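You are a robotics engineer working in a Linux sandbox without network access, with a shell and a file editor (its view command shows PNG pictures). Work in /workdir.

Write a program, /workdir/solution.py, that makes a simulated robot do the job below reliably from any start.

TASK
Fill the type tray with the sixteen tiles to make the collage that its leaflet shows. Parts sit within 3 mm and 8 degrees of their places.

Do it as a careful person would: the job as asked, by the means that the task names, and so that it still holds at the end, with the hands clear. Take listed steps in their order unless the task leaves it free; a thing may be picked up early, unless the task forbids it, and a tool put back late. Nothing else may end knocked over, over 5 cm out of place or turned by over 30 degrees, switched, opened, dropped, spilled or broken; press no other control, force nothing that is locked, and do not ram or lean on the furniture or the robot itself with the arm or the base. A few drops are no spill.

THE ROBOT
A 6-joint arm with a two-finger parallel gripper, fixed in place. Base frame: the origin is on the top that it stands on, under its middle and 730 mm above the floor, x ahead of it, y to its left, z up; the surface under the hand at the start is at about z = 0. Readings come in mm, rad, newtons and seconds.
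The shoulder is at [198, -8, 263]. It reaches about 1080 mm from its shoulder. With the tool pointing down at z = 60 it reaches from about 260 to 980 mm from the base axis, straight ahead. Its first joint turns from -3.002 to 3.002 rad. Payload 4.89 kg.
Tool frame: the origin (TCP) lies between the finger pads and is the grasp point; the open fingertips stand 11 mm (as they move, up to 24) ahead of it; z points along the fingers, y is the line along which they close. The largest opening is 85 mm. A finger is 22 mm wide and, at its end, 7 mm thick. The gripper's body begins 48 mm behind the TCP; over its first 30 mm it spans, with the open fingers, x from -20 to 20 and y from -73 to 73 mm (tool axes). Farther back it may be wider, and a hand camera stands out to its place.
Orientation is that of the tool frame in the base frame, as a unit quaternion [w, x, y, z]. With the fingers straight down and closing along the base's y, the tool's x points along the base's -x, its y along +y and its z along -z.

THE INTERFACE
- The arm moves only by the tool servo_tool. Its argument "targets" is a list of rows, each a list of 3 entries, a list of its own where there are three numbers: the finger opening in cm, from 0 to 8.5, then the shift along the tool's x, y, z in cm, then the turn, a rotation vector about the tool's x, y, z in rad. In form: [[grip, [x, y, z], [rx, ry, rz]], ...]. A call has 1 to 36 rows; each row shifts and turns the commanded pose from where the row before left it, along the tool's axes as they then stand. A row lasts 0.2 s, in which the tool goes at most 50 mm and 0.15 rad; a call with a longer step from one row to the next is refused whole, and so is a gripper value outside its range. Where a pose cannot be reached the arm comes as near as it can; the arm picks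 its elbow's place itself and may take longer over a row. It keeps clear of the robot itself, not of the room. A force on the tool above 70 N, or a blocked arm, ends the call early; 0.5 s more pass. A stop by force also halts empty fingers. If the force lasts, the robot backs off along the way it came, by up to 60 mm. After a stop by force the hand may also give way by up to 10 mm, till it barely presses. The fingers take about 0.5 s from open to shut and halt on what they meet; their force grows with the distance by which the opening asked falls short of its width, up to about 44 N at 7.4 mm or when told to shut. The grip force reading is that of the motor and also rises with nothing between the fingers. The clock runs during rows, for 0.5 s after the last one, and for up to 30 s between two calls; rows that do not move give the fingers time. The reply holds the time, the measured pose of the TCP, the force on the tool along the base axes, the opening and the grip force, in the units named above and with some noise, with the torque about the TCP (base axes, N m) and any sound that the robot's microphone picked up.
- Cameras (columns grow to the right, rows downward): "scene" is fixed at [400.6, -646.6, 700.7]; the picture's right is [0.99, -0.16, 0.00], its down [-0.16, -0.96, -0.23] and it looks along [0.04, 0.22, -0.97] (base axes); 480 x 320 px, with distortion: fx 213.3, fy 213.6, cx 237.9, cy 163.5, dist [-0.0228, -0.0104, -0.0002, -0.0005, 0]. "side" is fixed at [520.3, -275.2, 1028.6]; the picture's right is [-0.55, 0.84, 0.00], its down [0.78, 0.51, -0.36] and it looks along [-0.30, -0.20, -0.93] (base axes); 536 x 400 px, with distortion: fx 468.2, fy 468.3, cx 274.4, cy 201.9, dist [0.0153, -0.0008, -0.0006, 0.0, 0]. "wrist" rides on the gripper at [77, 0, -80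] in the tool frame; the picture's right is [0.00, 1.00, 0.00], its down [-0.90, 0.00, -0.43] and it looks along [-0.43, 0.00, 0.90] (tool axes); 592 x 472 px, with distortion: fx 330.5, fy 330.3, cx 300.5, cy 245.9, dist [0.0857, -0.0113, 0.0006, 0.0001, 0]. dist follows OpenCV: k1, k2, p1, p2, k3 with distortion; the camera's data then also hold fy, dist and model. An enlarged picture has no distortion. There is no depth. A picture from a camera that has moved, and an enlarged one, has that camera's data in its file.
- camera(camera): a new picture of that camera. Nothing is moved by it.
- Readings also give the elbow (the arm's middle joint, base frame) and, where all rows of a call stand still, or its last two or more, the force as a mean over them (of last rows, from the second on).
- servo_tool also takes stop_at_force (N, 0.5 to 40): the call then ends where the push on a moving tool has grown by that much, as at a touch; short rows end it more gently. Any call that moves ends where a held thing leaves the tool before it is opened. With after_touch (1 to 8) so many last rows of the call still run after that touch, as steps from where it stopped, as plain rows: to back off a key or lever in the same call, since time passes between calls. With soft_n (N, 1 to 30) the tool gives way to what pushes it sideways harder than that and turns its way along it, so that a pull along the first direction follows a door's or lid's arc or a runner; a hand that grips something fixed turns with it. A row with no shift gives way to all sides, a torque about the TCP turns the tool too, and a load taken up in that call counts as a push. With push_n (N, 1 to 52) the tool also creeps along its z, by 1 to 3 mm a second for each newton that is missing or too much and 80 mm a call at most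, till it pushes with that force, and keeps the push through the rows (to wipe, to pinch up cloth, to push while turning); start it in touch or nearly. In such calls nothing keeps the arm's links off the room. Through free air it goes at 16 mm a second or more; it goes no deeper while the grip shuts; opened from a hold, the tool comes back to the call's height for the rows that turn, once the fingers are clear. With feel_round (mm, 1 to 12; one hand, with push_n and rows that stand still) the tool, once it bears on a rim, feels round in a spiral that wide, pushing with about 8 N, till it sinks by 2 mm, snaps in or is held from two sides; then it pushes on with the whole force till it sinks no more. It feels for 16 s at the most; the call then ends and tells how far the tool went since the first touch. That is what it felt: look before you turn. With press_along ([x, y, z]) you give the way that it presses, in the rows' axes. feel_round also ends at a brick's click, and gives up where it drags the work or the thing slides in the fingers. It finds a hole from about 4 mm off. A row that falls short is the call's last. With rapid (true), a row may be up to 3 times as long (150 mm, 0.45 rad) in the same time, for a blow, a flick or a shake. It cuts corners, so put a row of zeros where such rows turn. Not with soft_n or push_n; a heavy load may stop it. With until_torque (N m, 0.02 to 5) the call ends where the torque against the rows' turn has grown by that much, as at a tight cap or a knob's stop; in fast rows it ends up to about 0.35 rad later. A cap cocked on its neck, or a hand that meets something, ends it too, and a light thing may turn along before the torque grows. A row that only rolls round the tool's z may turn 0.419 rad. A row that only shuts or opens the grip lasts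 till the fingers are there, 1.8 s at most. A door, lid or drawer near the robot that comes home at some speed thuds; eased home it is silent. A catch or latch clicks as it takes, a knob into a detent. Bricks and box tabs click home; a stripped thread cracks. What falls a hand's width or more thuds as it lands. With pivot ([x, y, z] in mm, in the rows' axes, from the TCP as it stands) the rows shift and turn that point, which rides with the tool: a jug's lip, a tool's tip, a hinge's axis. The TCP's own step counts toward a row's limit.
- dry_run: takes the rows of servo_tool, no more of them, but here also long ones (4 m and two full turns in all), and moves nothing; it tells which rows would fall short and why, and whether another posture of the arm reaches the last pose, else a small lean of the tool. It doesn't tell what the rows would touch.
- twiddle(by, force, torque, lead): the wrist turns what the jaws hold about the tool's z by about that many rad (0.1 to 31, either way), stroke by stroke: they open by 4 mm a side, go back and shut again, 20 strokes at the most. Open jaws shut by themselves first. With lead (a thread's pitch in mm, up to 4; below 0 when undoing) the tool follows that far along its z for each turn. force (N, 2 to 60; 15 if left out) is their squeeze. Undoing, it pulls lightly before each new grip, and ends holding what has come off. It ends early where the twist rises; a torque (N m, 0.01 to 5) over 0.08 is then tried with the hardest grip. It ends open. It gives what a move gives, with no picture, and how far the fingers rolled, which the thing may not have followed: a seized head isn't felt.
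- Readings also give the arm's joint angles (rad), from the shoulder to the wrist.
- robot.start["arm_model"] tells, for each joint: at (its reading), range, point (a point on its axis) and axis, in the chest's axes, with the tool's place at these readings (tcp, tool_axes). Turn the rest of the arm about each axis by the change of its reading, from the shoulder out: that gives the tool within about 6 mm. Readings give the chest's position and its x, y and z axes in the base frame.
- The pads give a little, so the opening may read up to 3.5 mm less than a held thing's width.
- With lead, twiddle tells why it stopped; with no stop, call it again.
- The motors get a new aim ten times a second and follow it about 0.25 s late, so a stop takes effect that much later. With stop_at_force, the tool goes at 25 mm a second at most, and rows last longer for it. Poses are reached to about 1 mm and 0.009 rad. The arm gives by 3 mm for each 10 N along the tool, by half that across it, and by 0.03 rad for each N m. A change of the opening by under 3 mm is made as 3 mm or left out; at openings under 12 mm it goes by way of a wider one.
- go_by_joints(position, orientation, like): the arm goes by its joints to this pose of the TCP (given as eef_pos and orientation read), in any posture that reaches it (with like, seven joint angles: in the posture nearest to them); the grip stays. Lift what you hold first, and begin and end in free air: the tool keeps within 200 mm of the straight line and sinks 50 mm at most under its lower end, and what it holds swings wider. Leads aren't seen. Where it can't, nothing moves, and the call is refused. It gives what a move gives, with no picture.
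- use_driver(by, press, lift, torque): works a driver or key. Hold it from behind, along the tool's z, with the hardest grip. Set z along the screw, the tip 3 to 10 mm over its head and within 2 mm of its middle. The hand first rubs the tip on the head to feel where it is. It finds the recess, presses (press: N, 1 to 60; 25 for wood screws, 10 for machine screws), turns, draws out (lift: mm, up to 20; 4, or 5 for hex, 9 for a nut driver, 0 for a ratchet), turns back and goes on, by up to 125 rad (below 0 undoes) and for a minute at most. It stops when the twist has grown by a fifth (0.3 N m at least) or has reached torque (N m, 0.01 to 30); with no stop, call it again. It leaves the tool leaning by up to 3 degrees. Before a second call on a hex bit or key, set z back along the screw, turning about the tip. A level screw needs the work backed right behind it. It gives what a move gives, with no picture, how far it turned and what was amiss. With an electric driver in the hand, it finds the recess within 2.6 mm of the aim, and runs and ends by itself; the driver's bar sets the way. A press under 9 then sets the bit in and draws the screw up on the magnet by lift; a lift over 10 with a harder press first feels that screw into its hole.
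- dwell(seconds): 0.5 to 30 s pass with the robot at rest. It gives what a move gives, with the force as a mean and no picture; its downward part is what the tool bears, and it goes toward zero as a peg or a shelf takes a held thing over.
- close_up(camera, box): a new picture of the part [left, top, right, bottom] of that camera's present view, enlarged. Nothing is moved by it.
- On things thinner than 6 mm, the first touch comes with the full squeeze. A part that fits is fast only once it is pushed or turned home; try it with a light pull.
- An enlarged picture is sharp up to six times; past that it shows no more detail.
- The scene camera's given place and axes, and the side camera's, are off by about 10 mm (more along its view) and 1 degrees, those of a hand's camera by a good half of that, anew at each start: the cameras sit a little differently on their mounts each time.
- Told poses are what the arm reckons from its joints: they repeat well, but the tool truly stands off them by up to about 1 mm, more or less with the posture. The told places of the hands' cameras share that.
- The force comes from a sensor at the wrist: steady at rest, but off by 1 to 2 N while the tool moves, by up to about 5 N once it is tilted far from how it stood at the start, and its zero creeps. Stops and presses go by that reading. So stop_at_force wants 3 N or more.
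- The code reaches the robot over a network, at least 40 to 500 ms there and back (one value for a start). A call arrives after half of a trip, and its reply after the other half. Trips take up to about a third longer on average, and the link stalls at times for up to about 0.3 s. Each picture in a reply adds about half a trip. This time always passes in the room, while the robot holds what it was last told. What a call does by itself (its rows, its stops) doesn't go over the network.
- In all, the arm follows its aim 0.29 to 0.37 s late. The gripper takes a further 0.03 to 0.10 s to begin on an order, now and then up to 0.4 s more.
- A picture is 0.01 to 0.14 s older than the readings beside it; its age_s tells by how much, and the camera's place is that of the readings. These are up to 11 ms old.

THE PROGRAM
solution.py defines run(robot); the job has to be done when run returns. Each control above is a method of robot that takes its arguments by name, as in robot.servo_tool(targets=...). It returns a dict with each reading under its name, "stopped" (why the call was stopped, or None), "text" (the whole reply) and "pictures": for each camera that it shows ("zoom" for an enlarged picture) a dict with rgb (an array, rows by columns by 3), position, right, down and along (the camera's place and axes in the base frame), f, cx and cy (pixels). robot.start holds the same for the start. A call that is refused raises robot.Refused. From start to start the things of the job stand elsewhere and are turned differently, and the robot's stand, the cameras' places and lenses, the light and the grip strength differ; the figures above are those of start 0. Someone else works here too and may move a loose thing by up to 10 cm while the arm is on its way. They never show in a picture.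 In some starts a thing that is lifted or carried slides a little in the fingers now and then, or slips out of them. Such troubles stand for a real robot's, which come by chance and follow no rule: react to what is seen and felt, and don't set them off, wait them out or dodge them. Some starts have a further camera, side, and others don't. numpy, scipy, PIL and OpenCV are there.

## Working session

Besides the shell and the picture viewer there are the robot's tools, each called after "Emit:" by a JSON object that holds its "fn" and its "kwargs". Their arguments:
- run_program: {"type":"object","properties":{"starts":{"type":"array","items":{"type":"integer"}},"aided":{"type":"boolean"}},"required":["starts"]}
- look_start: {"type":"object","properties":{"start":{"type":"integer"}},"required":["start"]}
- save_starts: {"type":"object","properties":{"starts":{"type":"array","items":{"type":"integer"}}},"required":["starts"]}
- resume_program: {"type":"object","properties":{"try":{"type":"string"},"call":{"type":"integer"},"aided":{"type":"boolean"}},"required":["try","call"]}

Start 0 reads:
time: 0.0
eef_pos: [166.2, -469.3, 288.4]
orientation: [0.0, -0.001, 1.0, 0.0]
wrist_force: [0.0, 0.0, 0.0]
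ft_torque: [0.0, 0.0, 0.0]
opening: 85.3
gripper_force: 0.0
joint angles: [-1.63, 0.007, 0.0, 1.977, 1.984, 1.571, -1.632]
elbow: [67.0, -4.0, 688.0]
chest position: [0.1, 0.1, 262.9]
chest axes: [[1.0, 0.0, 0.0], [0.0, 1.0, 0.0], [0.0, 0.0, 1.0]]
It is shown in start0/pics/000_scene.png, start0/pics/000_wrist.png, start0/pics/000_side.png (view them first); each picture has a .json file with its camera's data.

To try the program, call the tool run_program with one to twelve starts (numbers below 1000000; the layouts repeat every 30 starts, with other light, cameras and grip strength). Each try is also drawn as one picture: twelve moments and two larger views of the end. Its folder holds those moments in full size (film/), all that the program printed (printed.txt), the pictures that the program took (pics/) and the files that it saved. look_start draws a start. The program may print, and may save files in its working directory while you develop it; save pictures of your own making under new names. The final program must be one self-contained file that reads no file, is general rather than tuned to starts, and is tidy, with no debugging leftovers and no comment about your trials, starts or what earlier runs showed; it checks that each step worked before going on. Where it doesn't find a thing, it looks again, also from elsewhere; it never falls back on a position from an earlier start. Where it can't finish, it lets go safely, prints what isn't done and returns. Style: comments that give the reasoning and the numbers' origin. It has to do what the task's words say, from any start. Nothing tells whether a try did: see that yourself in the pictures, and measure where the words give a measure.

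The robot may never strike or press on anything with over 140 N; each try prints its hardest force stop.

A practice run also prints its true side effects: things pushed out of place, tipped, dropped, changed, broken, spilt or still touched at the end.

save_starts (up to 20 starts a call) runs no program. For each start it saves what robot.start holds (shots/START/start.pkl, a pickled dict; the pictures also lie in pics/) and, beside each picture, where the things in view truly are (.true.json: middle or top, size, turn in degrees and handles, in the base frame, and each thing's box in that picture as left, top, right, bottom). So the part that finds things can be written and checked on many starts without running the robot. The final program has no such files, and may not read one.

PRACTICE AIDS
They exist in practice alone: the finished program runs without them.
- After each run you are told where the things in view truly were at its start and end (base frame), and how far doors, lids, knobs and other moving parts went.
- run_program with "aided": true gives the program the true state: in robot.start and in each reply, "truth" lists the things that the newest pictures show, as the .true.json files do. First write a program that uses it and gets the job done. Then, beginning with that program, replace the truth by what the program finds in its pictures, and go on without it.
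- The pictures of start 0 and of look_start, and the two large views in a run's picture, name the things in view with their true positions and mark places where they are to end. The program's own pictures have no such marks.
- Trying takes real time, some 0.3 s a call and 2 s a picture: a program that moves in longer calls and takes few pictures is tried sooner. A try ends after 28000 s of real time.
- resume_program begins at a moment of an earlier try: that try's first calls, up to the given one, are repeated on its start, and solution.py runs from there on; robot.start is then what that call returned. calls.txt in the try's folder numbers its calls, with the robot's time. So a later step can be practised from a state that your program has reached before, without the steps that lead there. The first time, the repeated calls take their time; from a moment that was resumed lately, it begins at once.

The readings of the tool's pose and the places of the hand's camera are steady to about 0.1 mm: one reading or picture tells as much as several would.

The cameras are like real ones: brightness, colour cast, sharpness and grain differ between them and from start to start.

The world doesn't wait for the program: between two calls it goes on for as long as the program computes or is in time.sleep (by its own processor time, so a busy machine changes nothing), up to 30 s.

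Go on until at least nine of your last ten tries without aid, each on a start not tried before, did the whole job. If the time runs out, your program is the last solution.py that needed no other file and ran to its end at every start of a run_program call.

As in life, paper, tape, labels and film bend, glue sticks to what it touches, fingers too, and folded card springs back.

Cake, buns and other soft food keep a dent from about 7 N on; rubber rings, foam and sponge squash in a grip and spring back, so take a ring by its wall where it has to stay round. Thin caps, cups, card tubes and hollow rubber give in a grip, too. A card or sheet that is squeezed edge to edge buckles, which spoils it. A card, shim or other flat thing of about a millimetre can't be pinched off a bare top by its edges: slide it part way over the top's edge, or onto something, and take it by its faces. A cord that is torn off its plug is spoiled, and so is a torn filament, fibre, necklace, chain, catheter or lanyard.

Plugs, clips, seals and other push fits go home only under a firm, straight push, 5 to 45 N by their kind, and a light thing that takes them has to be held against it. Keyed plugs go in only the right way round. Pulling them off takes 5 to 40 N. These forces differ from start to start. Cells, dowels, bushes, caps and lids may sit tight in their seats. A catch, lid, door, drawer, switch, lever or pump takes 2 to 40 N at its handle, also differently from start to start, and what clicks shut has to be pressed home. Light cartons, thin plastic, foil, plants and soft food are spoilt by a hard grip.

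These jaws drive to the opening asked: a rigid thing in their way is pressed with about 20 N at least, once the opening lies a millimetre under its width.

```bash
cd /workdir; ls -laR . | head -50; for f in start0/pics/*.json; do echo $f; cat $f; echo; done; nproc; free -g; python3 -c "import cv2, scipy, numpy; print(cv2.__version__, scipy.__version__, numpy.__version__)"; python3 --version
```

```text
.:
total 16
drwxr-xr-x  4 agent agent 4096 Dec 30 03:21 .
drwxr-xr-x 22 root  root  4096 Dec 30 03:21 ..
drwxr-xr-x  2 agent agent 4096 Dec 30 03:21 pics
drwxr-xr-x  3 agent agent 4096 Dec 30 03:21 start0

./pics:
total 8
drwxr-xr-x 2 agent agent 4096 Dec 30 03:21 .
drwxr-xr-x 4 agent agent 4096 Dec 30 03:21 ..

./start0:
total 12
drwxr-xr-x 3 agent agent 4096 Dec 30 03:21 .
drwxr-xr-x 4 agent agent 4096 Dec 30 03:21 ..
drwxr-xr-x 2 agent agent 4096 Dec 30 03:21 pics

./start0/pics:
total 968
drwxr-xr-x 2 agent agent   4096 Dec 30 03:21 .
drwxr-xr-x 3 agent agent   4096 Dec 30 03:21 ..
-rw-r--r-- 1 agent agent    276 Jan  1  1970 000_scene.json
-rw-r--r-- 1 agent agent 249883 Jan  1  1970 000_scene.png
-rw-r--r-- 1 agent agent    273 Jan  1  1970 000_side.json
-rw-r--r-- 1 agent agent 371002 Jan  1  1970 000_side.png
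-rw-r--r-- 1 agent agent    272 Jan  1  1970 000_wrist.json
-rw-r--r-- 1 agent agent 340104 Jan  1  1970 000_wrist.png
start0/pics/000_scene.json
{"position": [400.6, -646.6, 700.7], "right": [0.9872, -0.1598, 0.0], "down": [-0.1556, -0.9614, -0.2267], "along": [0.0362, 0.2238, -0.974], "f": 213.3, "cx": 237.9, "cy": 163.5, "fy": 213.6, "dist": [-0.0228, -0.0104, -0.0002, -0.0005, 0], "model": "radial", "age_s": 0.044}
start0/pics/000_side.json
{"position": [520.3, -275.2, 1028.6], "right": [-0.5468, 0.8372, 0.0], "down": [0.7818, 0.5106, -0.3579], "along": [-0.2997, -0.1957, -0.9337], "f": 468.2, "cx": 274.4, "cy": 201.9, "fy": 468.3, "dist": [0.0153, -0.0008, -0.0006, 0.0, 0], "model": "radial", "age_s": 0.031}
start0/pics/000_wrist.json
{"position": [89.9, -469.6, 367.3], "right": [-0.0008, 1.0, -0.0025], "down": [0.9028, 0.0018, 0.4301], "along": [0.4301, -0.0019, -0.9028], "f": 330.5, "cx": 300.5, "cy": 245.9, "fy": 330.3, "dist": [0.0857, -0.0113, 0.0006, 0.0001, 0], "model": "radial", "age_s": 0.039}
2
               total        used        free      shared  buff/cache   available
Mem:               3           0           3           0           0           3
Swap:              0           0           0
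4.12.0 1.16.1 2.3.5
Python 3.13.15
```

View /workdir/start0/pics/000_scene.png

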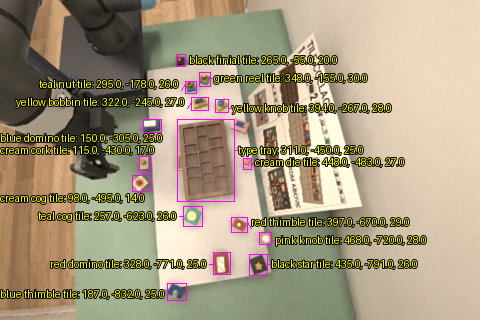

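View /workdir/start0/pics/000_wrist.png

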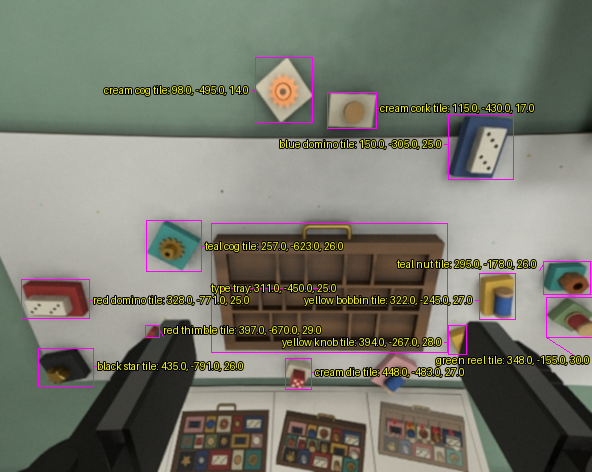

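View /workdir/start0/pics/000_side.png

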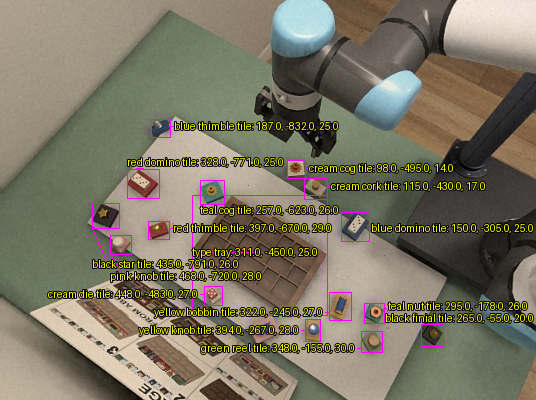

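Emit:
{"fn": "save_starts", "kwargs": {"starts": [0,1,2,3,4,5,6,7,8,9,10,11,12,13,14,15,16,17,18,19]}}

```text
shots/0: start.pkl, pics/000_scene.true.json, pics/000_wrist.true.json, pics/000_side.true.json
shots/1: start.pkl, pics/000_scene.true.json, pics/000_wrist.true.json, pics/000_side.true.json
shots/2: start.pkl, pics/000_scene.true.json, pics/000_wrist.true.json, pics/000_side.true.json
shots/3: start.pkl, pics/000_scene.true.json, pics/000_wrist.true.json, pics/000_side.true.json
shots/4: start.pkl, pics/000_scene.true.json, pics/000_wrist.true.json, pics/000_side.true.json
shots/5: start.pkl, pics/000_scene.true.json, pics/000_wrist.true.json, pics/000_side.true.json
shots/6: start.pkl, pics/000_scene.true.json, pics/000_wrist.true.json, pics/000_side.true.json
shots/7: start.pkl, pics/000_scene.true.json, pics/000_wrist.true.json, pics/000_side.true.json
shots/8: start.pkl, pics/000_scene.true.json, pics/000_wrist.true.json, pics/000_side.true.json
shots/9: start.pkl, pics/000_scene.true.json, pics/000_wrist.true.json, pics/000_side.true.json
shots/10: start.pkl, pics/000_scene.true.json, pics/000_wrist.true.json, pics/000_side.true.json
shots/11: start.pkl, pics/000_scene.true.json, pics/000_wrist.true.json, pics/000_side.true.json
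shots/12: start.pkl, pics/000_scene.true.json, pics/000_wrist.true.json, pics/000_side.true.json
shots/13: start.pkl, pics/000_scene.true.json, pics/000_wrist.true.json, pics/000_side.true.json
shots/14: start.pkl, pics/000_scene.true.json, pics/000_wrist.true.json, pics/000_side.true.json
shots/15: start.pkl, pics/000_scene.true.json, pics/000_wrist.true.json, pics/000_side.true.json
shots/16: start.pkl, pics/000_scene.true.json, pics/000_wrist.true.json, pics/000_side.true.json
shots/17: start.pkl, pics/000_scene.true.json, pics/000_wrist.true.json, pics/000_side.true.json
shots/18: start.pkl, pics/000_scene.true.json, pics/000_wrist.true.json, pics/000_side.true.json
shots/19: start.pkl, pics/000_scene.true.json, pics/000_wrist.true.json, pics/000_side.true.json
```

Emit:
{"fn": "look_start", "kwargs": {"start": 1}}

```text
time: 0.0
eef_pos: [418.8, 120.8, 334.1]
orientation: [0.0, 0.0, 1.0, 0.0]
wrist_force: [0.0, 0.0, 0.0]
ft_torque: [0.0, 0.0, 0.0]
opening: 85.2
gripper_force: 0.0
joint angles: [-0.037, -0.302, 0.0, 2.112, 1.808, 1.571, -0.037]
elbow: [-66.1, 12.1, 669.1]
chest position: [0.2, 0.2, 263.2]
chest axes: [[1.0, 0.0, 0.0], [0.0, 1.0, 0.0], [0.0, 0.0, 1.0]]
pictures: runs/002_start1/pics/000_scene.png, runs/002_start1/pics/000_wrist.png, runs/002_start1/pics/000_side.png
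```

Emit:
{"fn": "save_starts", "kwargs": {"starts": [20,21,22,23,24,25,26,27,28,29]}}

```text
shots/20: start.pkl, pics/000_scene.true.json, pics/000_wrist.true.json, pics/000_side.true.json
shots/21: start.pkl, pics/000_scene.true.json, pics/000_wrist.true.json, pics/000_side.true.json
shots/22: start.pkl, pics/000_scene.true.json, pics/000_wrist.true.json, pics/000_side.true.json
shots/23: start.pkl, pics/000_scene.true.json, pics/000_wrist.true.json, pics/000_side.true.json
shots/24: start.pkl, pics/000_scene.true.json, pics/000_wrist.true.json, pics/000_side.true.json
shots/25: start.pkl, pics/000_scene.true.json, pics/000_wrist.true.json, pics/000_side.true.json
shots/26: start.pkl, pics/000_scene.true.json, pics/000_wrist.true.json, pics/000_side.true.json
shots/27: start.pkl, pics/000_scene.true.json, pics/000_wrist.true.json, pics/000_side.true.json
shots/28: start.pkl, pics/000_scene.true.json, pics/000_wrist.true.json, pics/000_side.true.json
shots/29: start.pkl, pics/000_scene.true.json, pics/000_wrist.true.json, pics/000_side.true.json
```

```bash
cd /workdir; ls -R shots/0 runs; cat shots/0/pics/000_scene.true.json; echo; python3 -c "
import pickle
d=pickle.load(open('shots/0/start.pkl','rb'))
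for k,v in d.items():
    if k=='pictures':
        for c,p in v.items(): print(c,{a:(b if a!='rgb' else b.shape) for a,b in p.items()})
    else: print(k,v)
"
```

```text
runs:
002_start1

runs/002_start1:
pics

runs/002_start1/pics:
000_scene.json
000_scene.png
000_side.json
000_side.png
000_wrist.json
000_wrist.png

shots/0:
pics
start.pkl

shots/0/pics:
000_scene.json
000_scene.png
000_scene.true.json
000_side.json
000_side.png
000_side.true.json
000_wrist.json
000_wrist.png
000_wrist.true.json
{"time_s": 0.0, "things": [{"name": "type tray", "centre": [311.0, -450.0, 25.0], "size": [250.0, 171.0, 25.0], "yaw": -90.0, "tilt": 0, "foot_top_z": [12.0, 37.0], "box": [177, 119, 234, 201]}, {"name": "teal cog tile", "centre": [257.0, -623.0, 26.0], "size": [43.0, 43.0, 28.0], "yaw": -33.0, "tilt": 0, "foot_top_z": [12.0, 40.0], "box": [183, 206, 202, 226]}, {"name": "cream cork tile", "centre": [115.0, -430.0, 17.0], "size": [29.0, 43.0, 33.0], "yaw": 178.0, "tilt": 0, "foot_top_z": [0.0, 33.0], "box": [139, 156, 150, 170]}, {"name": "red domino tile", "centre": [328.0, -771.0, 25.0], "size": [57.0, 43.0, 26.0], "yaw": 87.0, "tilt": 0, "foot_top_z": [12.0, 38.0], "box": [213, 252, 230, 274]}, {"name": "blue thimble tile", "centre": [187.0, -832.0, 25.0], "size": [29.0, 43.0, 33.0], "yaw": -129.0, "tilt": 25, "foot_top_z": [-1.0, 50.0], "box": [167, 283, 186, 300]}, {"name": "black star tile", "centre": [435.0, -791.0, 26.0], "size": [43.0, 43.0, 27.0], "yaw": -79.0, "tilt": 0, "foot_top_z": [12.0, 39.0], "box": [249, 254, 267, 275]}, {"name": "pink knob tile", "centre": [468.0, -720.0, 28.0], "size": [31.0, 31.0, 32.0], "yaw": -91.0, "tilt": 0, "foot_top_z": [12.0, 44.0], "box": [259, 232, 271, 244]}, {"name": "yellow bobbin tile", "centre": [322.0, -245.0, 27.0], "size":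 [49.0, 31.0, 31.0], "yaw": 10.0, "tilt": 0, "foot_top_z": [12.0, 43.0], "box": [191, 97, 208, 110]}, {"name": "black finial tile", "centre": [265.0, -55.0, 20.0], "size": [31.0, 31.0, 39.0], "yaw": 176.0, "tilt": 0, "foot_top_z": [0.0, 39.0], "box": [176, 54, 185, 66]}, {"name": "green reel tile", "centre": [348.0, -155.0, 30.0], "size": [31.0, 31.0, 35.0], "yaw": 149.0, "tilt": 0, "foot_top_z": [12.0, 47.0], "box": [199, 72, 210, 86]}, {"name": "cream die tile", "centre": [448.0, -483.0, 27.0], "size": [23.0, 31.0, 30.0], "yaw": 162.0, "tilt": 0, "foot_top_z": [12.0, 42.0], "box": [243, 158, 251, 169]}, {"name": "teal nut tile", "centre": [295.0, -178.0, 26.0], "size": [31.0, 31.0, 27.0], "yaw": -176.0, "tilt": 0, "foot_top_z": [12.0, 39.0], "box": [185, 81, 196, 93]}, {"name": "blue domino tile", "centre": [150.0, -305.0, 25.0], "size": [55.0, 39.0, 26.0], "yaw": 176.0, "tilt": 0, "foot_top_z": [12.0, 38.0], "box": [143, 119, 161, 132]}, {"name": "red thimble tile", "centre": [397.0, -670.0, 29.0], "size": [27.0, 39.0, 33.0], "yaw": -126.0, "tilt": 0, "foot_top_z": [12.0, 45.0], "box": [231, 217, 247, 232]}, {"name": "cream cog tile", "centre": [98.0, -495.0, 14.0], "size": [39.0, 39.0, 28.0], "yaw": -53.0, "tilt": 0, "foot_top_z": [0.0, 28.0], "box": [132, 175, 150, 191]}, {"name": "yellow knob tile", "centre": [394.0, -267.0, 28.0], "size": [27.0, 39.0, 32.0], "yaw": 117.0, "tilt": 0, "foot_top_z": [12.0, 44.0], "box": [215, 99, 228, 112]}]}
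stopped None
text time: 0.0
eef_pos: [166.2, -469.3, 288.4]
orientation: [0.0, -0.001, 1.0, 0.0]
wrist_force: [0.0, 0.0, 0.0]
ft_torque: [0.0, 0.0, 0.0]
opening: 85.3
gripper_force: 0.0
joint angles: [-1.63, 0.007, 0.0, 1.977, 1.984, 1.571, -1.632]
elbow: [67.0, -4.0, 688.0]
chest position: [0.1, 0.1, 262.9]
chest axes: [[1.0, 0.0, 0.0], [0.0, 1.0, 0.0], [0.0, 0.0, 1.0]]
time 0.0
eef_pos [166.2, -469.3, 288.4]
orientation [0.0, -0.001, 1.0, 0.0]
wrist_force [0.0, 0.0, 0.0]
ft_torque [0.0, 0.0, 0.0]
opening 85.3
gripper_force 0.0
joint angles [-1.63, 0.007, 0.0, 1.977, 1.984, 1.571, -1.632]
elbow [67.0, -4.0, 688.0]
chest position [0.1, 0.1, 262.9]
chest axes [[1.0, 0.0, 0.0], [0.0, 1.0, 0.0], [0.0, 0.0, 1.0]]
scene {'position': array([ 400.6, -646.6,  700.7]), 'right': array([ 0.9872, -0.1598,  0.    ]), 'down': array([-0.1556, -0.9614, -0.2267]), 'along': array([ 0.0362,  0.2238, -0.974 ]), 'f': 213.3, 'cx': 237.9, 'cy': 163.5, 'fy': 213.6, 'dist': array([-0.0228, -0.0104, -0.0002, -0.0005,  0.    ]), 'model': 'radial', 'age_s': 0.044, 'rgb': (320, 480, 3)}
wrist {'position': array([  89.9, -469.6,  367.3]), 'right': array([-8.0e-04,  1.0e+00, -2.5e-03]), 'down': array([0.9028, 0.0018, 0.4301]), 'along': array([ 0.4301, -0.0019, -0.9028]), 'f': 330.5, 'cx': 300.5, 'cy': 245.9, 'fy': 330.3, 'dist': array([ 0.0857, -0.0113,  0.0006,  0.0001,  0.    ]), 'model': 'radial', 'age_s': 0.039, 'rgb': (472, 592, 3)}
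side {'position': array([ 520.3, -275.2, 1028.6]), 'right': array([-0.5468,  0.8372,  0.    ]), 'down': array([ 0.7818,  0.5106, -0.3579]), 'along': array([-0.2997, -0.1957, -0.9337]), 'f': 468.2, 'cx': 274.4, 'cy': 201.9, 'fy': 468.3, 'dist': array([ 0.0153, -0.0008, -0.0006,  0.    ,  0.    ]), 'model': 'radial', 'age_s': 0.031, 'rgb': (400, 536, 3)}
arm_model {'at': [-1.63066, 0.00733, 0.0, 1.97711, 1.98514, 1.5708, -1.63223], 'range': [[-2.96706, 2.96706], [-1.65806, 1.95477], [0.0, 0.0], [0.03491, 2.86234], [-1.15192, 4.76475], [-2.96706, 2.96706], [-3.05433, 3.05433]], 'point': [[60.0, 0.0, 0.0], [197.8, -8.3, 0.0], [197.8, -8.3, 0.0], [66.8, -3.5, 425.0], [45.3, -361.8, 267.4], [172.1, -369.4, 267.4], [166.1, -469.3, 167.5]], 'axis': [[0.0, 0.0, 1.0], [0.9982, -0.0599, 0.0], [0.0, 0.0, 0.0], [0.9982, -0.0599, 0.0], [-0.9982, 0.0599, 0.0], [0.0599, 0.9982, -0.0005], [-0.0001, -0.0005, -1.0]], 'slides': [False, False, False, False, False, False, False], 'tcp': [166.1, -469.4, 25.4], 'tool_axes': [[-1.0, -0.0015, 0.0001], [-0.0015, 1.0, -0.0005], [-0.0001, -0.0005, -1.0]]}
```

View /workdir/runs/002_start1/pics/000_scene.png

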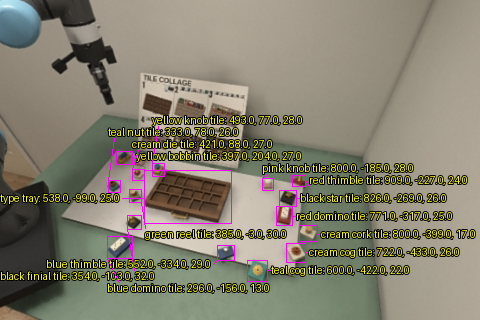

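View /workdir/runs/002_start1/pics/000_wrist.png

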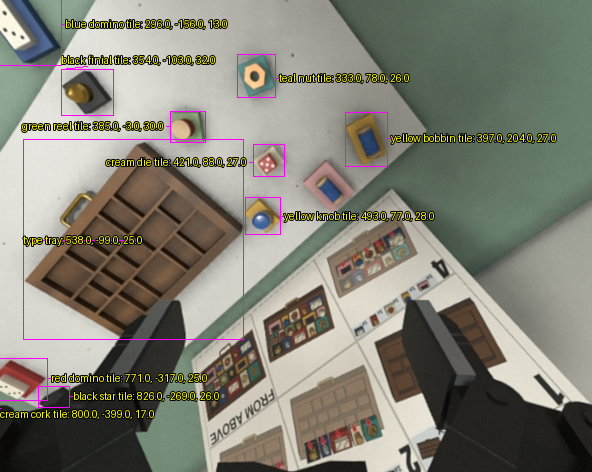

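```bash
cd /workdir; cat > overview.py <<'E'
import pickle, json, glob, numpy as np, cv2
for s in range(30):
    d=pickle.load(open(f'shots/{s}/start.pkl','rb'))
    th={}
    for f in glob.glob(f'shots/{s}/pics/*.true.json'):
        for t in json.load(open(f))['things']: th[t['name']]=t
    tr=th['type tray']
    print(s, d['eef_pos'], d['orientation'], 'tray',tr['centre'],tr['size'],tr['yaw'],tr['foot_top_z'], len(th), [(c,d[c]['rgb'].shape[:2],d[c]['f']) for c in ('scene','side','wrist') if c in d])
    print('    tilted', [(n,t['tilt'],t['foot_top_z']) for n,t in th.items() if t['tilt']>0])
names={}
for s in range(30):
    for f in glob.glob(f'shots/{s}/pics/*.true.json'):
        for t in json.load(open(f))['things']: names.setdefault(t['name'],{}).setdefault(tuple(t['size']),set()).add(s)
for n,v in names.items(): print(n,{k:len(x) for k,x in v.items()})
E
python3 overview.py
```

```text
0 [166.2, -469.3, 288.4] [0.0, -0.001, 1.0, 0.0] tray [311.0, -450.0, 25.0] [250.0, 171.0, 25.0] -90.0 [12.0, 37.0] 16 []
    tilted [('blue thimble tile', 25, [-1.0, 50.0])]
1 [418.8, 120.8, 334.1] [0.0, 0.0, 1.0, 0.0] tray [538.0, -99.0, 25.0] [250.0, 171.0, 25.0] -45.0 [12.0, 37.0] 16 []
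    tilted [('teal cog tile', 22, [0.0, 44.0]), ('red thimble tile', 27, [-1.0, 49.0])]
2 [415.2, -280.8, 338.6] [0.0, 0.0, 1.0, 0.0] tray [344.0, -458.0, 25.0] [250.0, 171.0, 25.0] -86.0 [12.0, 37.0] 16 []
    tilted [('cream cork tile', 27, [-1.0, 42.0]), ('pink knob tile', 26, [-1.0, 42.0]), ('green reel tile', 104, [-5.0, 33.0])]
3 [-91.0, -770.5, 274.4] [0.0, -0.001, 1.0, 0.0] tray [330.0, -468.0, 25.0] [250.0, 171.0, 25.0] 2.0 [12.0, 37.0] 16 []
    tilted [('black star tile', 18, [0.0, 39.0])]
4 [394.8, -343.4, 289.5] [0.0, -0.001, 1.0, -0.001] tray [290.0, -463.0, 25.0] [250.0, 171.0, 25.0] -123.0 [12.0, 37.0] 16 []
    tilted [('teal cog tile', 17, [0.0, 42.0]), ('red domino tile', 18, [0.0, 46.0]), ('cream cog tile', 19, [-1.0, 43.0])]
5 [321.2, -381.8, 321.1] [-0.001, 0.0, 1.0, 0.0] tray [261.0, -450.0, 25.0] [250.0, 171.0, 25.0] -90.0 [12.0, 37.0] 16 []
    tilted [('red domino tile', 20, [0.0, 39.0]), ('cream cog tile', 20, [-1.0, 43.0])]
6 [436.3, -299.1, 336.0] [0.0, -0.001, 1.0, 0.001] tray [329.0, -451.0, 25.0] [250.0, 171.0, 25.0] -69.0 [12.0, 37.0] 16 []
    tilted [('blue domino tile', 15, [0.0, 40.0])]
7 [387.1, -320.5, 276.9] [0.0, 0.0, 1.0, 0.0] tray [588.0, -119.0, 25.0] [250.0, 171.0, 25.0] 57.0 [12.0, 37.0] 16 []
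    tilted [('yellow bobbin tile', 17, [0.0, 44.0])]
8 [110.1, -538.0, 269.7] [0.0, -0.001, 1.0, -0.001] tray [311.0, -450.0, 25.0] [250.0, 171.0, 25.0] -90.0 [12.0, 37.0] 16 []
    tilted [('cream die tile', 100, [-3.0, 25.0])]
9 [121.7, -434.0, 287.9] [0.002, 0.0, 1.0, -0.001] tray [311.0, -450.0, 25.0] [250.0, 171.0, 25.0] -90.0 [12.0, 37.0] 16 []
    tilted [('cream cork tile', 17, [0.0, 46.0]), ('black finial tile', 26, [-1.0, 53.0])]
10 [77.7, -631.1, 281.0] [0.0, 0.0, 1.0, 0.0] tray [311.0, -450.0, 25.0] [250.0, 171.0, 25.0] -90.0 [12.0, 37.0] 16 []
    tilted [('cream cork tile', 17, [0.0, 46.0]), ('yellow bobbin tile', 17, [0.0, 46.0]), ('blue domino tile', 19, [-1.0, 45.0])]
11 [426.8, -445.2, 313.2] [0.0, -0.001, 1.0, 0.0] tray [326.0, -466.0, 25.0] [250.0, 171.0, 25.0] -176.0 [12.0, 37.0] 16 []
    tilted [('black star tile', 13, [0.0, 40.0]), ('cream cog tile', 20, [0.0, 43.0])]
12 [2.1, -634.4, 263.4] [0.0, 0.0, 1.0, -0.001] tray [321.0, -498.0, 25.0] [250.0, 171.0, 25.0] -163.0 [12.0, 37.0] 16 []
    tilted [('red domino tile', 12, [0.0, 39.0]), ('blue domino tile', 23, [-1.0, 48.0]), ('cream cog tile', 18, [0.0, 43.0])]
13 [-57.4, -575.2, 348.7] [-0.001, 0.0, 1.0, -0.001] tray [311.0, -450.0, 25.0] [250.0, 171.0, 25.0] -90.0 [12.0, 37.0] 16 []
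    tilted [('blue domino tile', 16, [0.0, 41.0])]
14 [427.6, -91.8, 351.1] [0.0, -0.001, 1.0, 0.0] tray [266.0, -394.0, 25.0] [250.0, 171.0, 25.0] -174.0 [12.0, 37.0] 16 []
    tilted [('teal cog tile', 21, [-1.0, 46.0])]
15 [351.2, -368.0, 269.2] [0.0, -0.002, 1.0, 0.0] tray [266.0, -428.0, 25.0] [250.0, 171.0, 25.0] -4.0 [12.0, 37.0] 16 []
    tilted [('teal cog tile', 23, [-1.0, 47.0]), ('pink knob tile', 30, [-1.0, 43.0]), ('blue domino tile', 14, [0.0, 39.0]), ('cream cog tile', 21, [0.0, 40.0])]
16 [384.5, -382.9, 331.7] [0.0, -0.001, 1.0, -0.001] tray [269.0, -482.0, 25.0] [250.0, 171.0, 25.0] -4.0 [12.0, 37.0] 16 []
    tilted []
17 [-44.6, -558.4, 304.5] [0.0, 0.0, 1.0, 0.001] tray [313.0, -486.0, 25.0] [250.0, 171.0, 25.0] -178.0 [12.0, 37.0] 16 []
    tilted [('red domino tile', 19, [0.0, 39.0]), ('blue thimble tile', 23, [-1.0, 50.0])]
18 [319.4, -441.6, 263.1] [0.0, -0.001, 1.0, 0.0] tray [311.0, -450.0, 25.0] [250.0, 171.0, 25.0] -90.0 [12.0, 37.0] 16 []
    tilted [('yellow knob tile', 22, [0.0, 44.0])]
19 [299.4, -362.0, 301.8] [0.0, 0.0, 1.0, -0.001] tray [311.0, -450.0, 25.0] [250.0, 171.0, 25.0] -90.0 [12.0, 37.0] 16 []
    tilted [('teal cog tile', 16, [0.0, 43.0]), ('cream cork tile', 20, [-1.0, 48.0]), ('blue domino tile', 19, [-1.0, 46.0]), ('red thimble tile', 19, [-1.0, 46.0])]
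20 [444.4, -89.2, 301.3] [0.0, 0.0, 1.0, 0.0] tray [311.0, -450.0, 25.0] [250.0, 171.0, 25.0] -90.0 [12.0, 37.0] 16 []
    tilted [('blue thimble tile', 19, [-1.0, 47.0]), ('black finial tile', 113, [-10.0, 34.0])]
21 [440.8, -424.8, 275.4] [0.0, 0.0, 1.0, -0.001] tray [311.0, -450.0, 25.0] [250.0, 171.0, 25.0] -90.0 [12.0, 37.0] 16 []
    tilted [('cream cork tile', 20, [-1.0, 48.0]), ('blue thimble tile', 18, [0.0, 46.0])]
22 [496.2, -92.9, 297.6] [0.0, -0.001, 1.0, 0.0] tray [363.0, -468.0, 25.0] [250.0, 171.0, 25.0] -82.0 [12.0, 37.0] 16 []
    tilted [('black star tile', 17, [0.0, 43.0]), ('yellow knob tile', 26, [-1.0, 49.0])]
23 [497.8, -386.5, 340.2] [0.0, 0.0, 1.0, -0.001] tray [323.0, -456.0, 25.0] [250.0, 171.0, 25.0] -1.0 [12.0, 37.0] 16 []
    tilted [('cream cog tile', 14, [0.0, 40.0])]
24 [584.2, -83.2, 282.2] [0.001, 0.0, 1.0, 0.0] tray [311.0, -450.0, 25.0] [250.0, 171.0, 25.0] -90.0 [12.0, 37.0] 16 []
    tilted [('yellow bobbin tile', 120, [-9.0, 33.0])]
25 [341.6, -513.9, 273.4] [0.0, 0.0, 1.0, 0.0] tray [311.0, -450.0, 25.0] [250.0, 171.0, 25.0] -90.0 [12.0, 37.0] 16 []
    tilted [('cream cork tile', 20, [-1.0, 48.0]), ('black finial tile', 113, [-10.0, 34.0])]
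26 [342.9, -498.4, 340.0] [0.0, 0.0, 1.0, 0.0] tray [510.0, -119.0, 25.0] [250.0, 171.0, 25.0] -139.0 [12.0, 37.0] 16 []
    tilted [('teal nut tile', 28, [-1.0, 38.0])]
27 [543.7, -116.1, 356.9] [0.0, 0.0, 1.0, 0.0] tray [311.0, -450.0, 25.0] [250.0, 171.0, 25.0] -90.0 [12.0, 37.0] 16 []
    tilted [('red domino tile', 11, [0.0, 38.0]), ('cream cog tile', 19, [-1.0, 44.0])]
28 [1.4, -638.5, 312.4] [0.0, -0.001, 1.0, 0.0] tray [264.0, -471.0, 25.0] [250.0, 171.0, 25.0] -80.0 [12.0, 37.0] 16 []
    tilted [('cream cork tile', 18, [0.0, 46.0]), ('yellow knob tile', 28, [-1.0, 50.0])]
29 [453.0, -286.6, 284.8] [0.0, 0.0, 1.0, 0.0] tray [311.0, -450.0, 25.0] [250.0, 171.0, 25.0] -90.0 [12.0, 37.0] 16 []
    tilted [('teal cog tile', 28, [-1.0, 45.0]), ('cream cork tile', 34, [-1.0, 43.0]), ('black star tile', 22, [0.0, 41.0]), ('red thimble tile', 22, [0.0, 45.0])]
type tray {(250.0, 171.0, 25.0): 30}
teal cog tile {(43.0, 43.0, 28.0): 30}
cream cork tile {(29.0, 43.0, 33.0): 30}
red domino tile {(57.0, 43.0, 26.0): 30}
blue thimble tile {(29.0, 43.0, 33.0): 30}
black star tile {(43.0, 43.0, 27.0): 30}
pink knob tile {(31.0, 31.0, 32.0): 30}
yellow bobbin tile {(49.0, 31.0, 31.0): 30}
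black finial tile {(31.0, 31.0, 39.0): 30}
green reel tile {(31.0, 31.0, 35.0): 30}
cream die tile {(23.0, 31.0, 30.0): 30}
teal nut tile {(31.0, 31.0, 27.0): 30}
blue domino tile {(55.0, 39.0, 26.0): 30}
red thimble tile {(27.0, 39.0, 33.0): 30}
cream cog tile {(39.0, 39.0, 28.0): 30}
yellow knob tile {(27.0, 39.0, 32.0): 30}
```

```bash
cd /workdir; mkdir -p v; cat > sheet.py <<'E'
import pickle, numpy as np, cv2, sys
def sheet(ims, cols, w, h):
    out=[]
    for im in ims:
        s=min(w/im.shape[1],h/im.shape[0]); r=cv2.resize(im,None,fx=s,fy=s,interpolation=cv2.INTER_AREA if s<1 else cv2.INTER_CUBIC)
        c=np.zeros((h,w,3),np.uint8); c[:r.shape[0],:r.shape[1]]=r[:h,:w]; out.append(c)
    while len(out)%cols: out.append(np.zeros((h,w,3),np.uint8))
    return np.vstack([np.hstack(out[i:i+cols]) for i in range(0,len(out),cols)])
if __name__=='__main__':
    for cam in ('scene','wrist','side'):
        ims=[]
        for s in range(30):
            d=pickle.load(open(f'shots/{s}/start.pkl','rb'))
            p=d['pictures'].get(cam) if 'pictures' in d else d.get(cam)
            if p is None: print('no',cam,s); continue
            im=p['rgb'][:,:,::-1].copy(); cv2.putText(im,str(s),(5,25),0,1,(0,255,255),2); ims.append(im)
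            print(s,cam,p['rgb'].shape,p['f'],np.round(p['position']),p['along'], p.get('dist'))
        cv2.imwrite(f'v/{cam}_a.png',sheet(ims[:16],4,480,340)); cv2.imwrite(f'v/{cam}_b.png',sheet(ims[16:],4,480,340))
E
python3 -c "
import pickle
d=pickle.load(open('shots/0/start.pkl','rb')); print(d.keys())"; python3 sheet.py
```

```text
dict_keys(['stopped', 'text', 'time', 'eef_pos', 'orientation', 'wrist_force', 'ft_torque', 'opening', 'gripper_force', 'joint angles', 'elbow', 'chest position', 'chest axes', 'pictures', 'arm_model'])
0 scene (320, 480, 3) 213.3 [ 401. -647.  701.] [ 0.0362  0.2238 -0.974 ] [-0.0228 -0.0104 -0.0002 -0.0005  0.    ]
1 scene (320, 480, 3) 261.8 [ 406. -641.  705.] [ 0.3722  0.6134 -0.6965] [-0.0228 -0.0104 -0.0002 -0.0005  0.    ]
2 scene (320, 480, 3) 216.3 [  58. -647.  703.] [ 0.5538  0.1807 -0.8128] [-0.0228 -0.0104 -0.0002 -0.0005  0.    ]
3 scene (320, 480, 3) 217.5 [ 394. -501.  702.] [-0.4147 -0.0687 -0.9074] [-0.0228 -0.0104 -0.0002 -0.0005  0.    ]
4 scene (320, 480, 3) 232.4 [  55. -498.  701.] [ 0.3189  0.1265 -0.9393] [-0.0228 -0.0104 -0.0002 -0.0005  0.    ]
5 scene (320, 480, 3) 234.5 [  56. -498.  702.] [ 0.4206  0.1093 -0.9006] [-0.0228 -0.0104 -0.0002 -0.0005  0.    ]
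6 scene (320, 480, 3) 206.4 [  60. -501.  544.] [ 0.6505 -0.066  -0.7566] [-0.0228 -0.0104 -0.0002 -0.0005  0.    ]
7 scene (320, 480, 3) 211.0 [ 62. 643. 709.] [ 0.7906 -0.4399 -0.426 ] [-0.0228 -0.0104 -0.0002 -0.0005  0.    ]
8 scene (320, 480, 3) 226.8 [ 395. -651.  701.] [-0.3357 -0.0468 -0.9408] [-0.0228 -0.0104 -0.0002 -0.0005  0.    ]
9 scene (320, 480, 3) 221.5 [ 397. -647.  701.] [-0.1937  0.2109 -0.9581] [-0.0228 -0.0104 -0.0002 -0.0005  0.    ]
10 scene (320, 480, 3) 217.3 [ 394. -498.  701.] [-0.3691  0.1245 -0.921 ] [-0.0228 -0.0104 -0.0002 -0.0005  0.    ]
11 scene (320, 480, 3) 216.1 [ 222. -647.  701.] [ 0.0982  0.2262 -0.9691] [-0.0228 -0.0104 -0.0002 -0.0005  0.    ]
12 scene (320, 480, 3) 227.6 [ 222. -645.  698.] [ 0.108   0.2935 -0.9498] [-0.0228 -0.0104 -0.0002 -0.0005  0.    ]
13 scene (320, 480, 3) 204.3 [ 393. -499.  702.] [-0.4463  0.0659 -0.8924] [-0.0228 -0.0104 -0.0002 -0.0005  0.    ]
14 scene (320, 480, 3) 240.5 [  58. -648.  703.] [ 0.5285  0.1433 -0.8367] [-0.0228 -0.0104 -0.0002 -0.0005  0.    ]
15 scene (320, 480, 3) 204.0 [  56. -646.  542.] [ 0.4026  0.2779 -0.8722] [-0.0228 -0.0104 -0.0002 -0.0005  0.    ]
16 scene (320, 480, 3) 222.0 [  60. -501.  544.] [ 0.6486 -0.0539 -0.7592] [-0.0228 -0.0104 -0.0002 -0.0005  0.    ]
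17 scene (320, 480, 3) 200.6 [ 396. -647.  541.] [-0.2864  0.1885 -0.9394] [-0.0228 -0.0104 -0.0002 -0.0005  0.    ]
18 scene (320, 480, 3) 247.4 [  58. -650.  542.] [ 0.5116  0.0226 -0.8589] [-0.0228 -0.0104 -0.0002 -0.0005  0.    ]
19 scene (320, 480, 3) 240.7 [  55. -646.  702.] [ 0.3109  0.2714 -0.9109] [-0.0228 -0.0104 -0.0002 -0.0005  0.    ]
20 scene (320, 480, 3) 205.3 [  56. -496.  702.] [ 0.382   0.2629 -0.886 ] [-0.0228 -0.0104 -0.0002 -0.0005  0.    ]
21 scene (320, 480, 3) 232.5 [  56. -651.  702.] [ 0.4144 -0.0894 -0.9057] [-0.0228 -0.0104 -0.0002 -0.0005  0.    ]
22 scene (320, 480, 3) 237.7 [396. 635. 710.] [-0.2629 -0.9182 -0.2962] [-0.0228 -0.0104 -0.0002 -0.0005  0.    ]
23 scene (320, 480, 3) 200.6 [  59. -498.  543.] [ 0.5761  0.1096 -0.81  ] [-0.0228 -0.0104 -0.0002 -0.0005  0.    ]
24 scene (320, 480, 3) 208.7 [ 226. -647.  702.] [ 0.3611  0.2043 -0.9099] [-0.0228 -0.0104 -0.0002 -0.0005  0.    ]
25 scene (320, 480, 3) 220.4 [  54. -644.  542.] [ 0.26    0.4014 -0.8782] [-0.0228 -0.0104 -0.0002 -0.0005  0.    ]
26 scene (320, 480, 3) 212.3 [ 397. -495.  701.] [-0.2013  0.318  -0.9265] [-0.0228 -0.0104 -0.0002 -0.0005  0.    ]
27 scene (320, 480, 3) 223.2 [  59. -649.  704.] [ 0.6185  0.0525 -0.7841] [-0.0228 -0.0104 -0.0002 -0.0005  0.    ]
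28 scene (320, 480, 3) 200.6 [ 396. -503.  701.] [-0.2566 -0.1821 -0.9492] [-0.0228 -0.0104 -0.0002 -0.0005  0.    ]
29 scene (320, 480, 3) 200.6 [ 398. -645.  541.] [-0.1261  0.3283 -0.9361] [-0.0228 -0.0104 -0.0002 -0.0005  0.    ]
0 wrist (472, 592, 3) 330.5 [  90. -470.  367.] [ 0.4301 -0.0019 -0.9028] [ 0.0857 -0.0113  0.0006  0.0001  0.    ]
1 wrist (472, 592, 3) 330.5 [343. 122. 412.] [ 4.293e-01  1.000e-04 -9.032e-01] [ 0.0857 -0.0113  0.0006  0.0001  0.    ]
2 wrist (472, 592, 3) 330.5 [ 338. -282.  417.] [ 0.4308 -0.0018 -0.9025] [ 0.0857 -0.0113  0.0006  0.0001  0.    ]
3 wrist (472, 592, 3) 330.5 [-168. -772.  353.] [ 0.4298  0.     -0.9029] [ 0.0857 -0.0113  0.0006  0.0001  0.    ]
4 wrist (472, 592, 3) 330.5 [ 318. -344.  368.] [ 0.4297 -0.0012 -0.9029] [ 0.0857 -0.0113  0.0006  0.0001  0.    ]
5 wrist (472, 592, 3) 330.5 [ 244. -382.  401.] [ 4.297e-01 -2.000e-04 -9.029e-01] [ 0.0857 -0.0113  0.0006  0.0001  0.    ]
6 wrist (472, 592, 3) 330.5 [ 359. -300.  416.] [ 0.4311  0.0013 -0.9023] [ 0.0857 -0.0113  0.0006  0.0001  0.    ]
7 wrist (472, 592, 3) 330.5 [ 310. -320.  356.] [ 0.4308 -0.     -0.9025] [ 0.0857 -0.0113  0.0006  0.0001  0.    ]
8 wrist (472, 592, 3) 330.5 [  32. -538.  349.] [ 0.4306 -0.0018 -0.9025] [ 0.0857 -0.0113  0.0006  0.0001  0.    ]
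9 wrist (472, 592, 3) 330.5 [  46. -434.  366.] [ 4.334e-01 -7.000e-04 -9.011e-01] [ 0.0857 -0.0113  0.0006  0.0001  0.    ]
10 wrist (472, 592, 3) 330.5 [   1. -631.  360.] [ 0.4286  0.0013 -0.9034] [ 0.0857 -0.0113  0.0006  0.0001  0.    ]
11 wrist (472, 592, 3) 330.5 [ 350. -444.  393.] [ 4.294e-01 -3.000e-04 -9.031e-01] [ 0.0857 -0.0113  0.0006  0.0001  0.    ]
12 wrist (472, 592, 3) 330.5 [ -76. -634.  342.] [ 4.311e-01 -8.000e-04 -9.023e-01] [ 0.0857 -0.0113  0.0006  0.0001  0.    ]
13 wrist (472, 592, 3) 330.5 [-134. -574.  428.] [ 4.297e-01 -2.000e-04 -9.030e-01] [ 0.0857 -0.0113  0.0006  0.0001  0.    ]
14 wrist (472, 592, 3) 330.5 [350. -92. 430.] [ 4.291e-01  3.000e-04 -9.033e-01] [ 0.0857 -0.0113  0.0006  0.0001  0.    ]
15 wrist (472, 592, 3) 330.5 [ 275. -368.  348.] [ 4.302e-01  7.000e-04 -9.027e-01] [ 0.0857 -0.0113  0.0006  0.0001  0.    ]
16 wrist (472, 592, 3) 330.5 [ 308. -383.  411.] [ 0.4295 -0.001  -0.903 ] [ 0.0857 -0.0113  0.0006  0.0001  0.    ]
17 wrist (472, 592, 3) 330.5 [-122. -559.  383.] [ 0.4309  0.0011 -0.9024] [ 0.0857 -0.0113  0.0006  0.0001  0.    ]
18 wrist (472, 592, 3) 330.5 [ 243. -442.  342.] [ 0.4299  0.0011 -0.9028] [ 0.0857 -0.0113  0.0006  0.0001  0.    ]
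19 wrist (472, 592, 3) 330.5 [ 223. -361.  381.] [ 4.290e-01 -5.000e-04 -9.033e-01] [ 0.0857 -0.0113  0.0006  0.0001  0.    ]
20 wrist (472, 592, 3) 330.5 [368. -89. 380.] [ 0.4295  0.0011 -0.9031] [ 0.0857 -0.0113  0.0006  0.0001  0.    ]
21 wrist (472, 592, 3) 330.5 [ 365. -425.  354.] [ 4.325e-01 -6.000e-04 -9.016e-01] [ 0.0857 -0.0113  0.0006  0.0001  0.    ]
22 wrist (472, 592, 3) 330.5 [419. -92. 377.] [ 0.4326  0.0015 -0.9016] [ 0.0857 -0.0113  0.0006  0.0001  0.    ]
23 wrist (472, 592, 3) 330.5 [ 420. -386.  419.] [ 0.4314 -0.0027 -0.9022] [ 0.0857 -0.0113  0.0006  0.0001  0.    ]
24 wrist (472, 592, 3) 330.5 [506. -84. 361.] [ 4.308e-01 -7.000e-04 -9.024e-01] [ 0.0857 -0.0113  0.0006  0.0001  0.    ]
25 wrist (472, 592, 3) 330.5 [ 264. -513.  352.] [ 4.296e-01  7.000e-04 -9.030e-01] [ 0.0857 -0.0113  0.0006  0.0001  0.    ]
26 wrist (472, 592, 3) 330.5 [ 267. -498.  419.] [ 0.4302  0.     -0.9028] [ 0.0857 -0.0113  0.0006  0.0001  0.    ]
27 wrist (472, 592, 3) 330.5 [ 466. -116.  436.] [ 4.297e-01 -2.000e-04 -9.030e-01] [ 0.0857 -0.0113  0.0006  0.0001  0.    ]
28 wrist (472, 592, 3) 330.5 [ -75. -639.  391.] [ 4.307e-01  7.000e-04 -9.025e-01] [ 0.0857 -0.0113  0.0006  0.0001  0.    ]
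29 wrist (472, 592, 3) 330.5 [ 376. -288.  364.] [ 4.307e-01 -7.000e-04 -9.025e-01] [ 0.0857 -0.0113  0.0006  0.0001  0.    ]
0 side (400, 536, 3) 468.2 [ 520. -275. 1029.] [-0.2997 -0.1957 -0.9337] [ 0.0153 -0.0008 -0.0006  0.      0.    ]
1 side (400, 536, 3) 397.8 [ 586. -233. 1112.] [-0.0752  0.0895 -0.9931] [ 0.0153 -0.0008 -0.0006  0.      0.    ]
2 side (400, 536, 3) 523.2 [  -2. -580. 1036.] [ 0.2982  0.1046 -0.9488] [ 0.0153 -0.0008 -0.0006  0.      0.    ]
3 side (400, 536, 3) 331.1 [ 308. -392. 1109.] [-0.0597 -0.102  -0.993 ] [ 0.0153 -0.0008 -0.0006  0.      0.    ]
4 side (400, 536, 3) 530.4 [ -86. -573. 1022.] [ 0.3542  0.08   -0.9317] [ 0.0153 -0.0008 -0.0006  0.      0.    ]
5 side (400, 536, 3) 491.5 [ 112. -655. 1095.] [ 0.0841  0.1739 -0.9812] [ 0.0153 -0.0008 -0.0006  0.      0.    ]
6 side (400, 536, 3) 455.8 [-125. -505. 1058.] [ 0.3195 -0.0059 -0.9476] [ 0.0153 -0.0008 -0.0006  0.      0.    ]
7 side (400, 536, 3) 413.7 [ 473. -374. 1034.] [ 0.0724  0.239  -0.9683] [ 0.0153 -0.0008 -0.0006  0.      0.    ]
8 side (400, 536, 3) 400.4 [ 296. -550. 1063.] [-0.0172  0.0781 -0.9968] [ 0.0153 -0.0008 -0.0006  0.      0.    ]
9 side (400, 536, 3) 420.5 [ 456. -282. 1049.] [-0.2312 -0.2223 -0.9472] [ 0.0153 -0.0008 -0.0006  0.      0.    ]
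10 side (400, 536, 3) 422.4 [  46. -392. 1082.] [ 0.1538 -0.0198 -0.9879] [ 0.0153 -0.0008 -0.0006  0.      0.    ]
11 side (400, 536, 3) 469.6 [-128. -433. 1015.] [ 0.3378 -0.022  -0.941 ] [ 0.0153 -0.0008 -0.0006  0.      0.    ]
12 side (400, 536, 3) 533.9 [  25. -596. 1102.] [ 0.2712  0.0898 -0.9583] [ 0.0153 -0.0008 -0.0006  0.      0.    ]
13 side (400, 536, 3) 533.9 [  19. -619. 1068.] [ 0.2713  0.1042 -0.9568] [ 0.0153 -0.0008 -0.0006  0.      0.    ]
14 side (400, 536, 3) 438.7 [ -48. -580. 1054.] [ 0.3449  0.1494 -0.9267] [ 0.0153 -0.0008 -0.0006  0.      0.    ]
15 side (400, 536, 3) 533.9 [ 279. -453. 1456.] [-0.0488 -0.0236 -0.9985] [ 0.0153 -0.0008 -0.0006  0.      0.    ]
16 side (400, 536, 3) 479.4 [ 239. -578. 1084.] [-0.0152  0.0626 -0.9979] [ 0.0153 -0.0008 -0.0006  0.      0.    ]
17 side (400, 536, 3) 484.7 [ -25. -701. 1060.] [ 0.2989  0.2032 -0.9324] [ 0.0153 -0.0008 -0.0006  0.      0.    ]
18 side (400, 536, 3) 505.0 [  47. -359. 1440.] [ 0.1119 -0.0457 -0.9927] [ 0.0153 -0.0008 -0.0006  0.      0.    ]
19 side (400, 536, 3) 533.9 [ 362. -355. 1452.] [-0.0896 -0.0999 -0.991 ] [ 0.0153 -0.0008 -0.0006  0.      0.    ]
20 side (400, 536, 3) 488.6 [ -54. -545. 1046.] [ 0.3518  0.0809 -0.9326] [ 0.0153 -0.0008 -0.0006  0.      0.    ]
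21 side (400, 536, 3) 510.3 [  31. -643. 1061.] [ 0.1566  0.1566 -0.9752] [ 0.0153 -0.0008 -0.0006  0.      0.    ]
22 side (400, 536, 3) 458.1 [  63. -499. 1093.] [ 0.1478 -0.0054 -0.989 ] [ 0.0153 -0.0008 -0.0006  0.      0.    ]
23 side (400, 536, 3) 533.9 [  80. -454. 1042.] [ 0.1779  0.013  -0.984 ] [ 0.0153 -0.0008 -0.0006  0.      0.    ]
24 side (400, 536, 3) 440.5 [   5. -510. 1142.] [ 0.1713  0.0066 -0.9852] [ 0.0153 -0.0008 -0.0006  0.      0.    ]
25 side (400, 536, 3) 533.9 [ 527. -214. 1369.] [-0.167  -0.1597 -0.9729] [ 0.0153 -0.0008 -0.0006  0.      0.    ]
26 side (400, 536, 3) 491.9 [ 301. -270. 1075.] [ 0.211   0.0759 -0.9745] [ 0.0153 -0.0008 -0.0006  0.      0.    ]
27 side (400, 536, 3) 366.6 [  14. -721. 1071.] [ 0.2901  0.3099 -0.9054] [ 0.0153 -0.0008 -0.0006  0.      0.    ]
28 side (400, 536, 3) 525.9 [  58. -583. 1076.] [ 0.2171  0.0754 -0.9732] [ 0.0153 -0.0008 -0.0006  0.      0.    ]
29 side (400, 536, 3) 432.7 [ -34. -464. 1100.] [ 0.1894 -0.0196 -0.9817] [ 0.0153 -0.0008 -0.0006  0.      0.    ]
```

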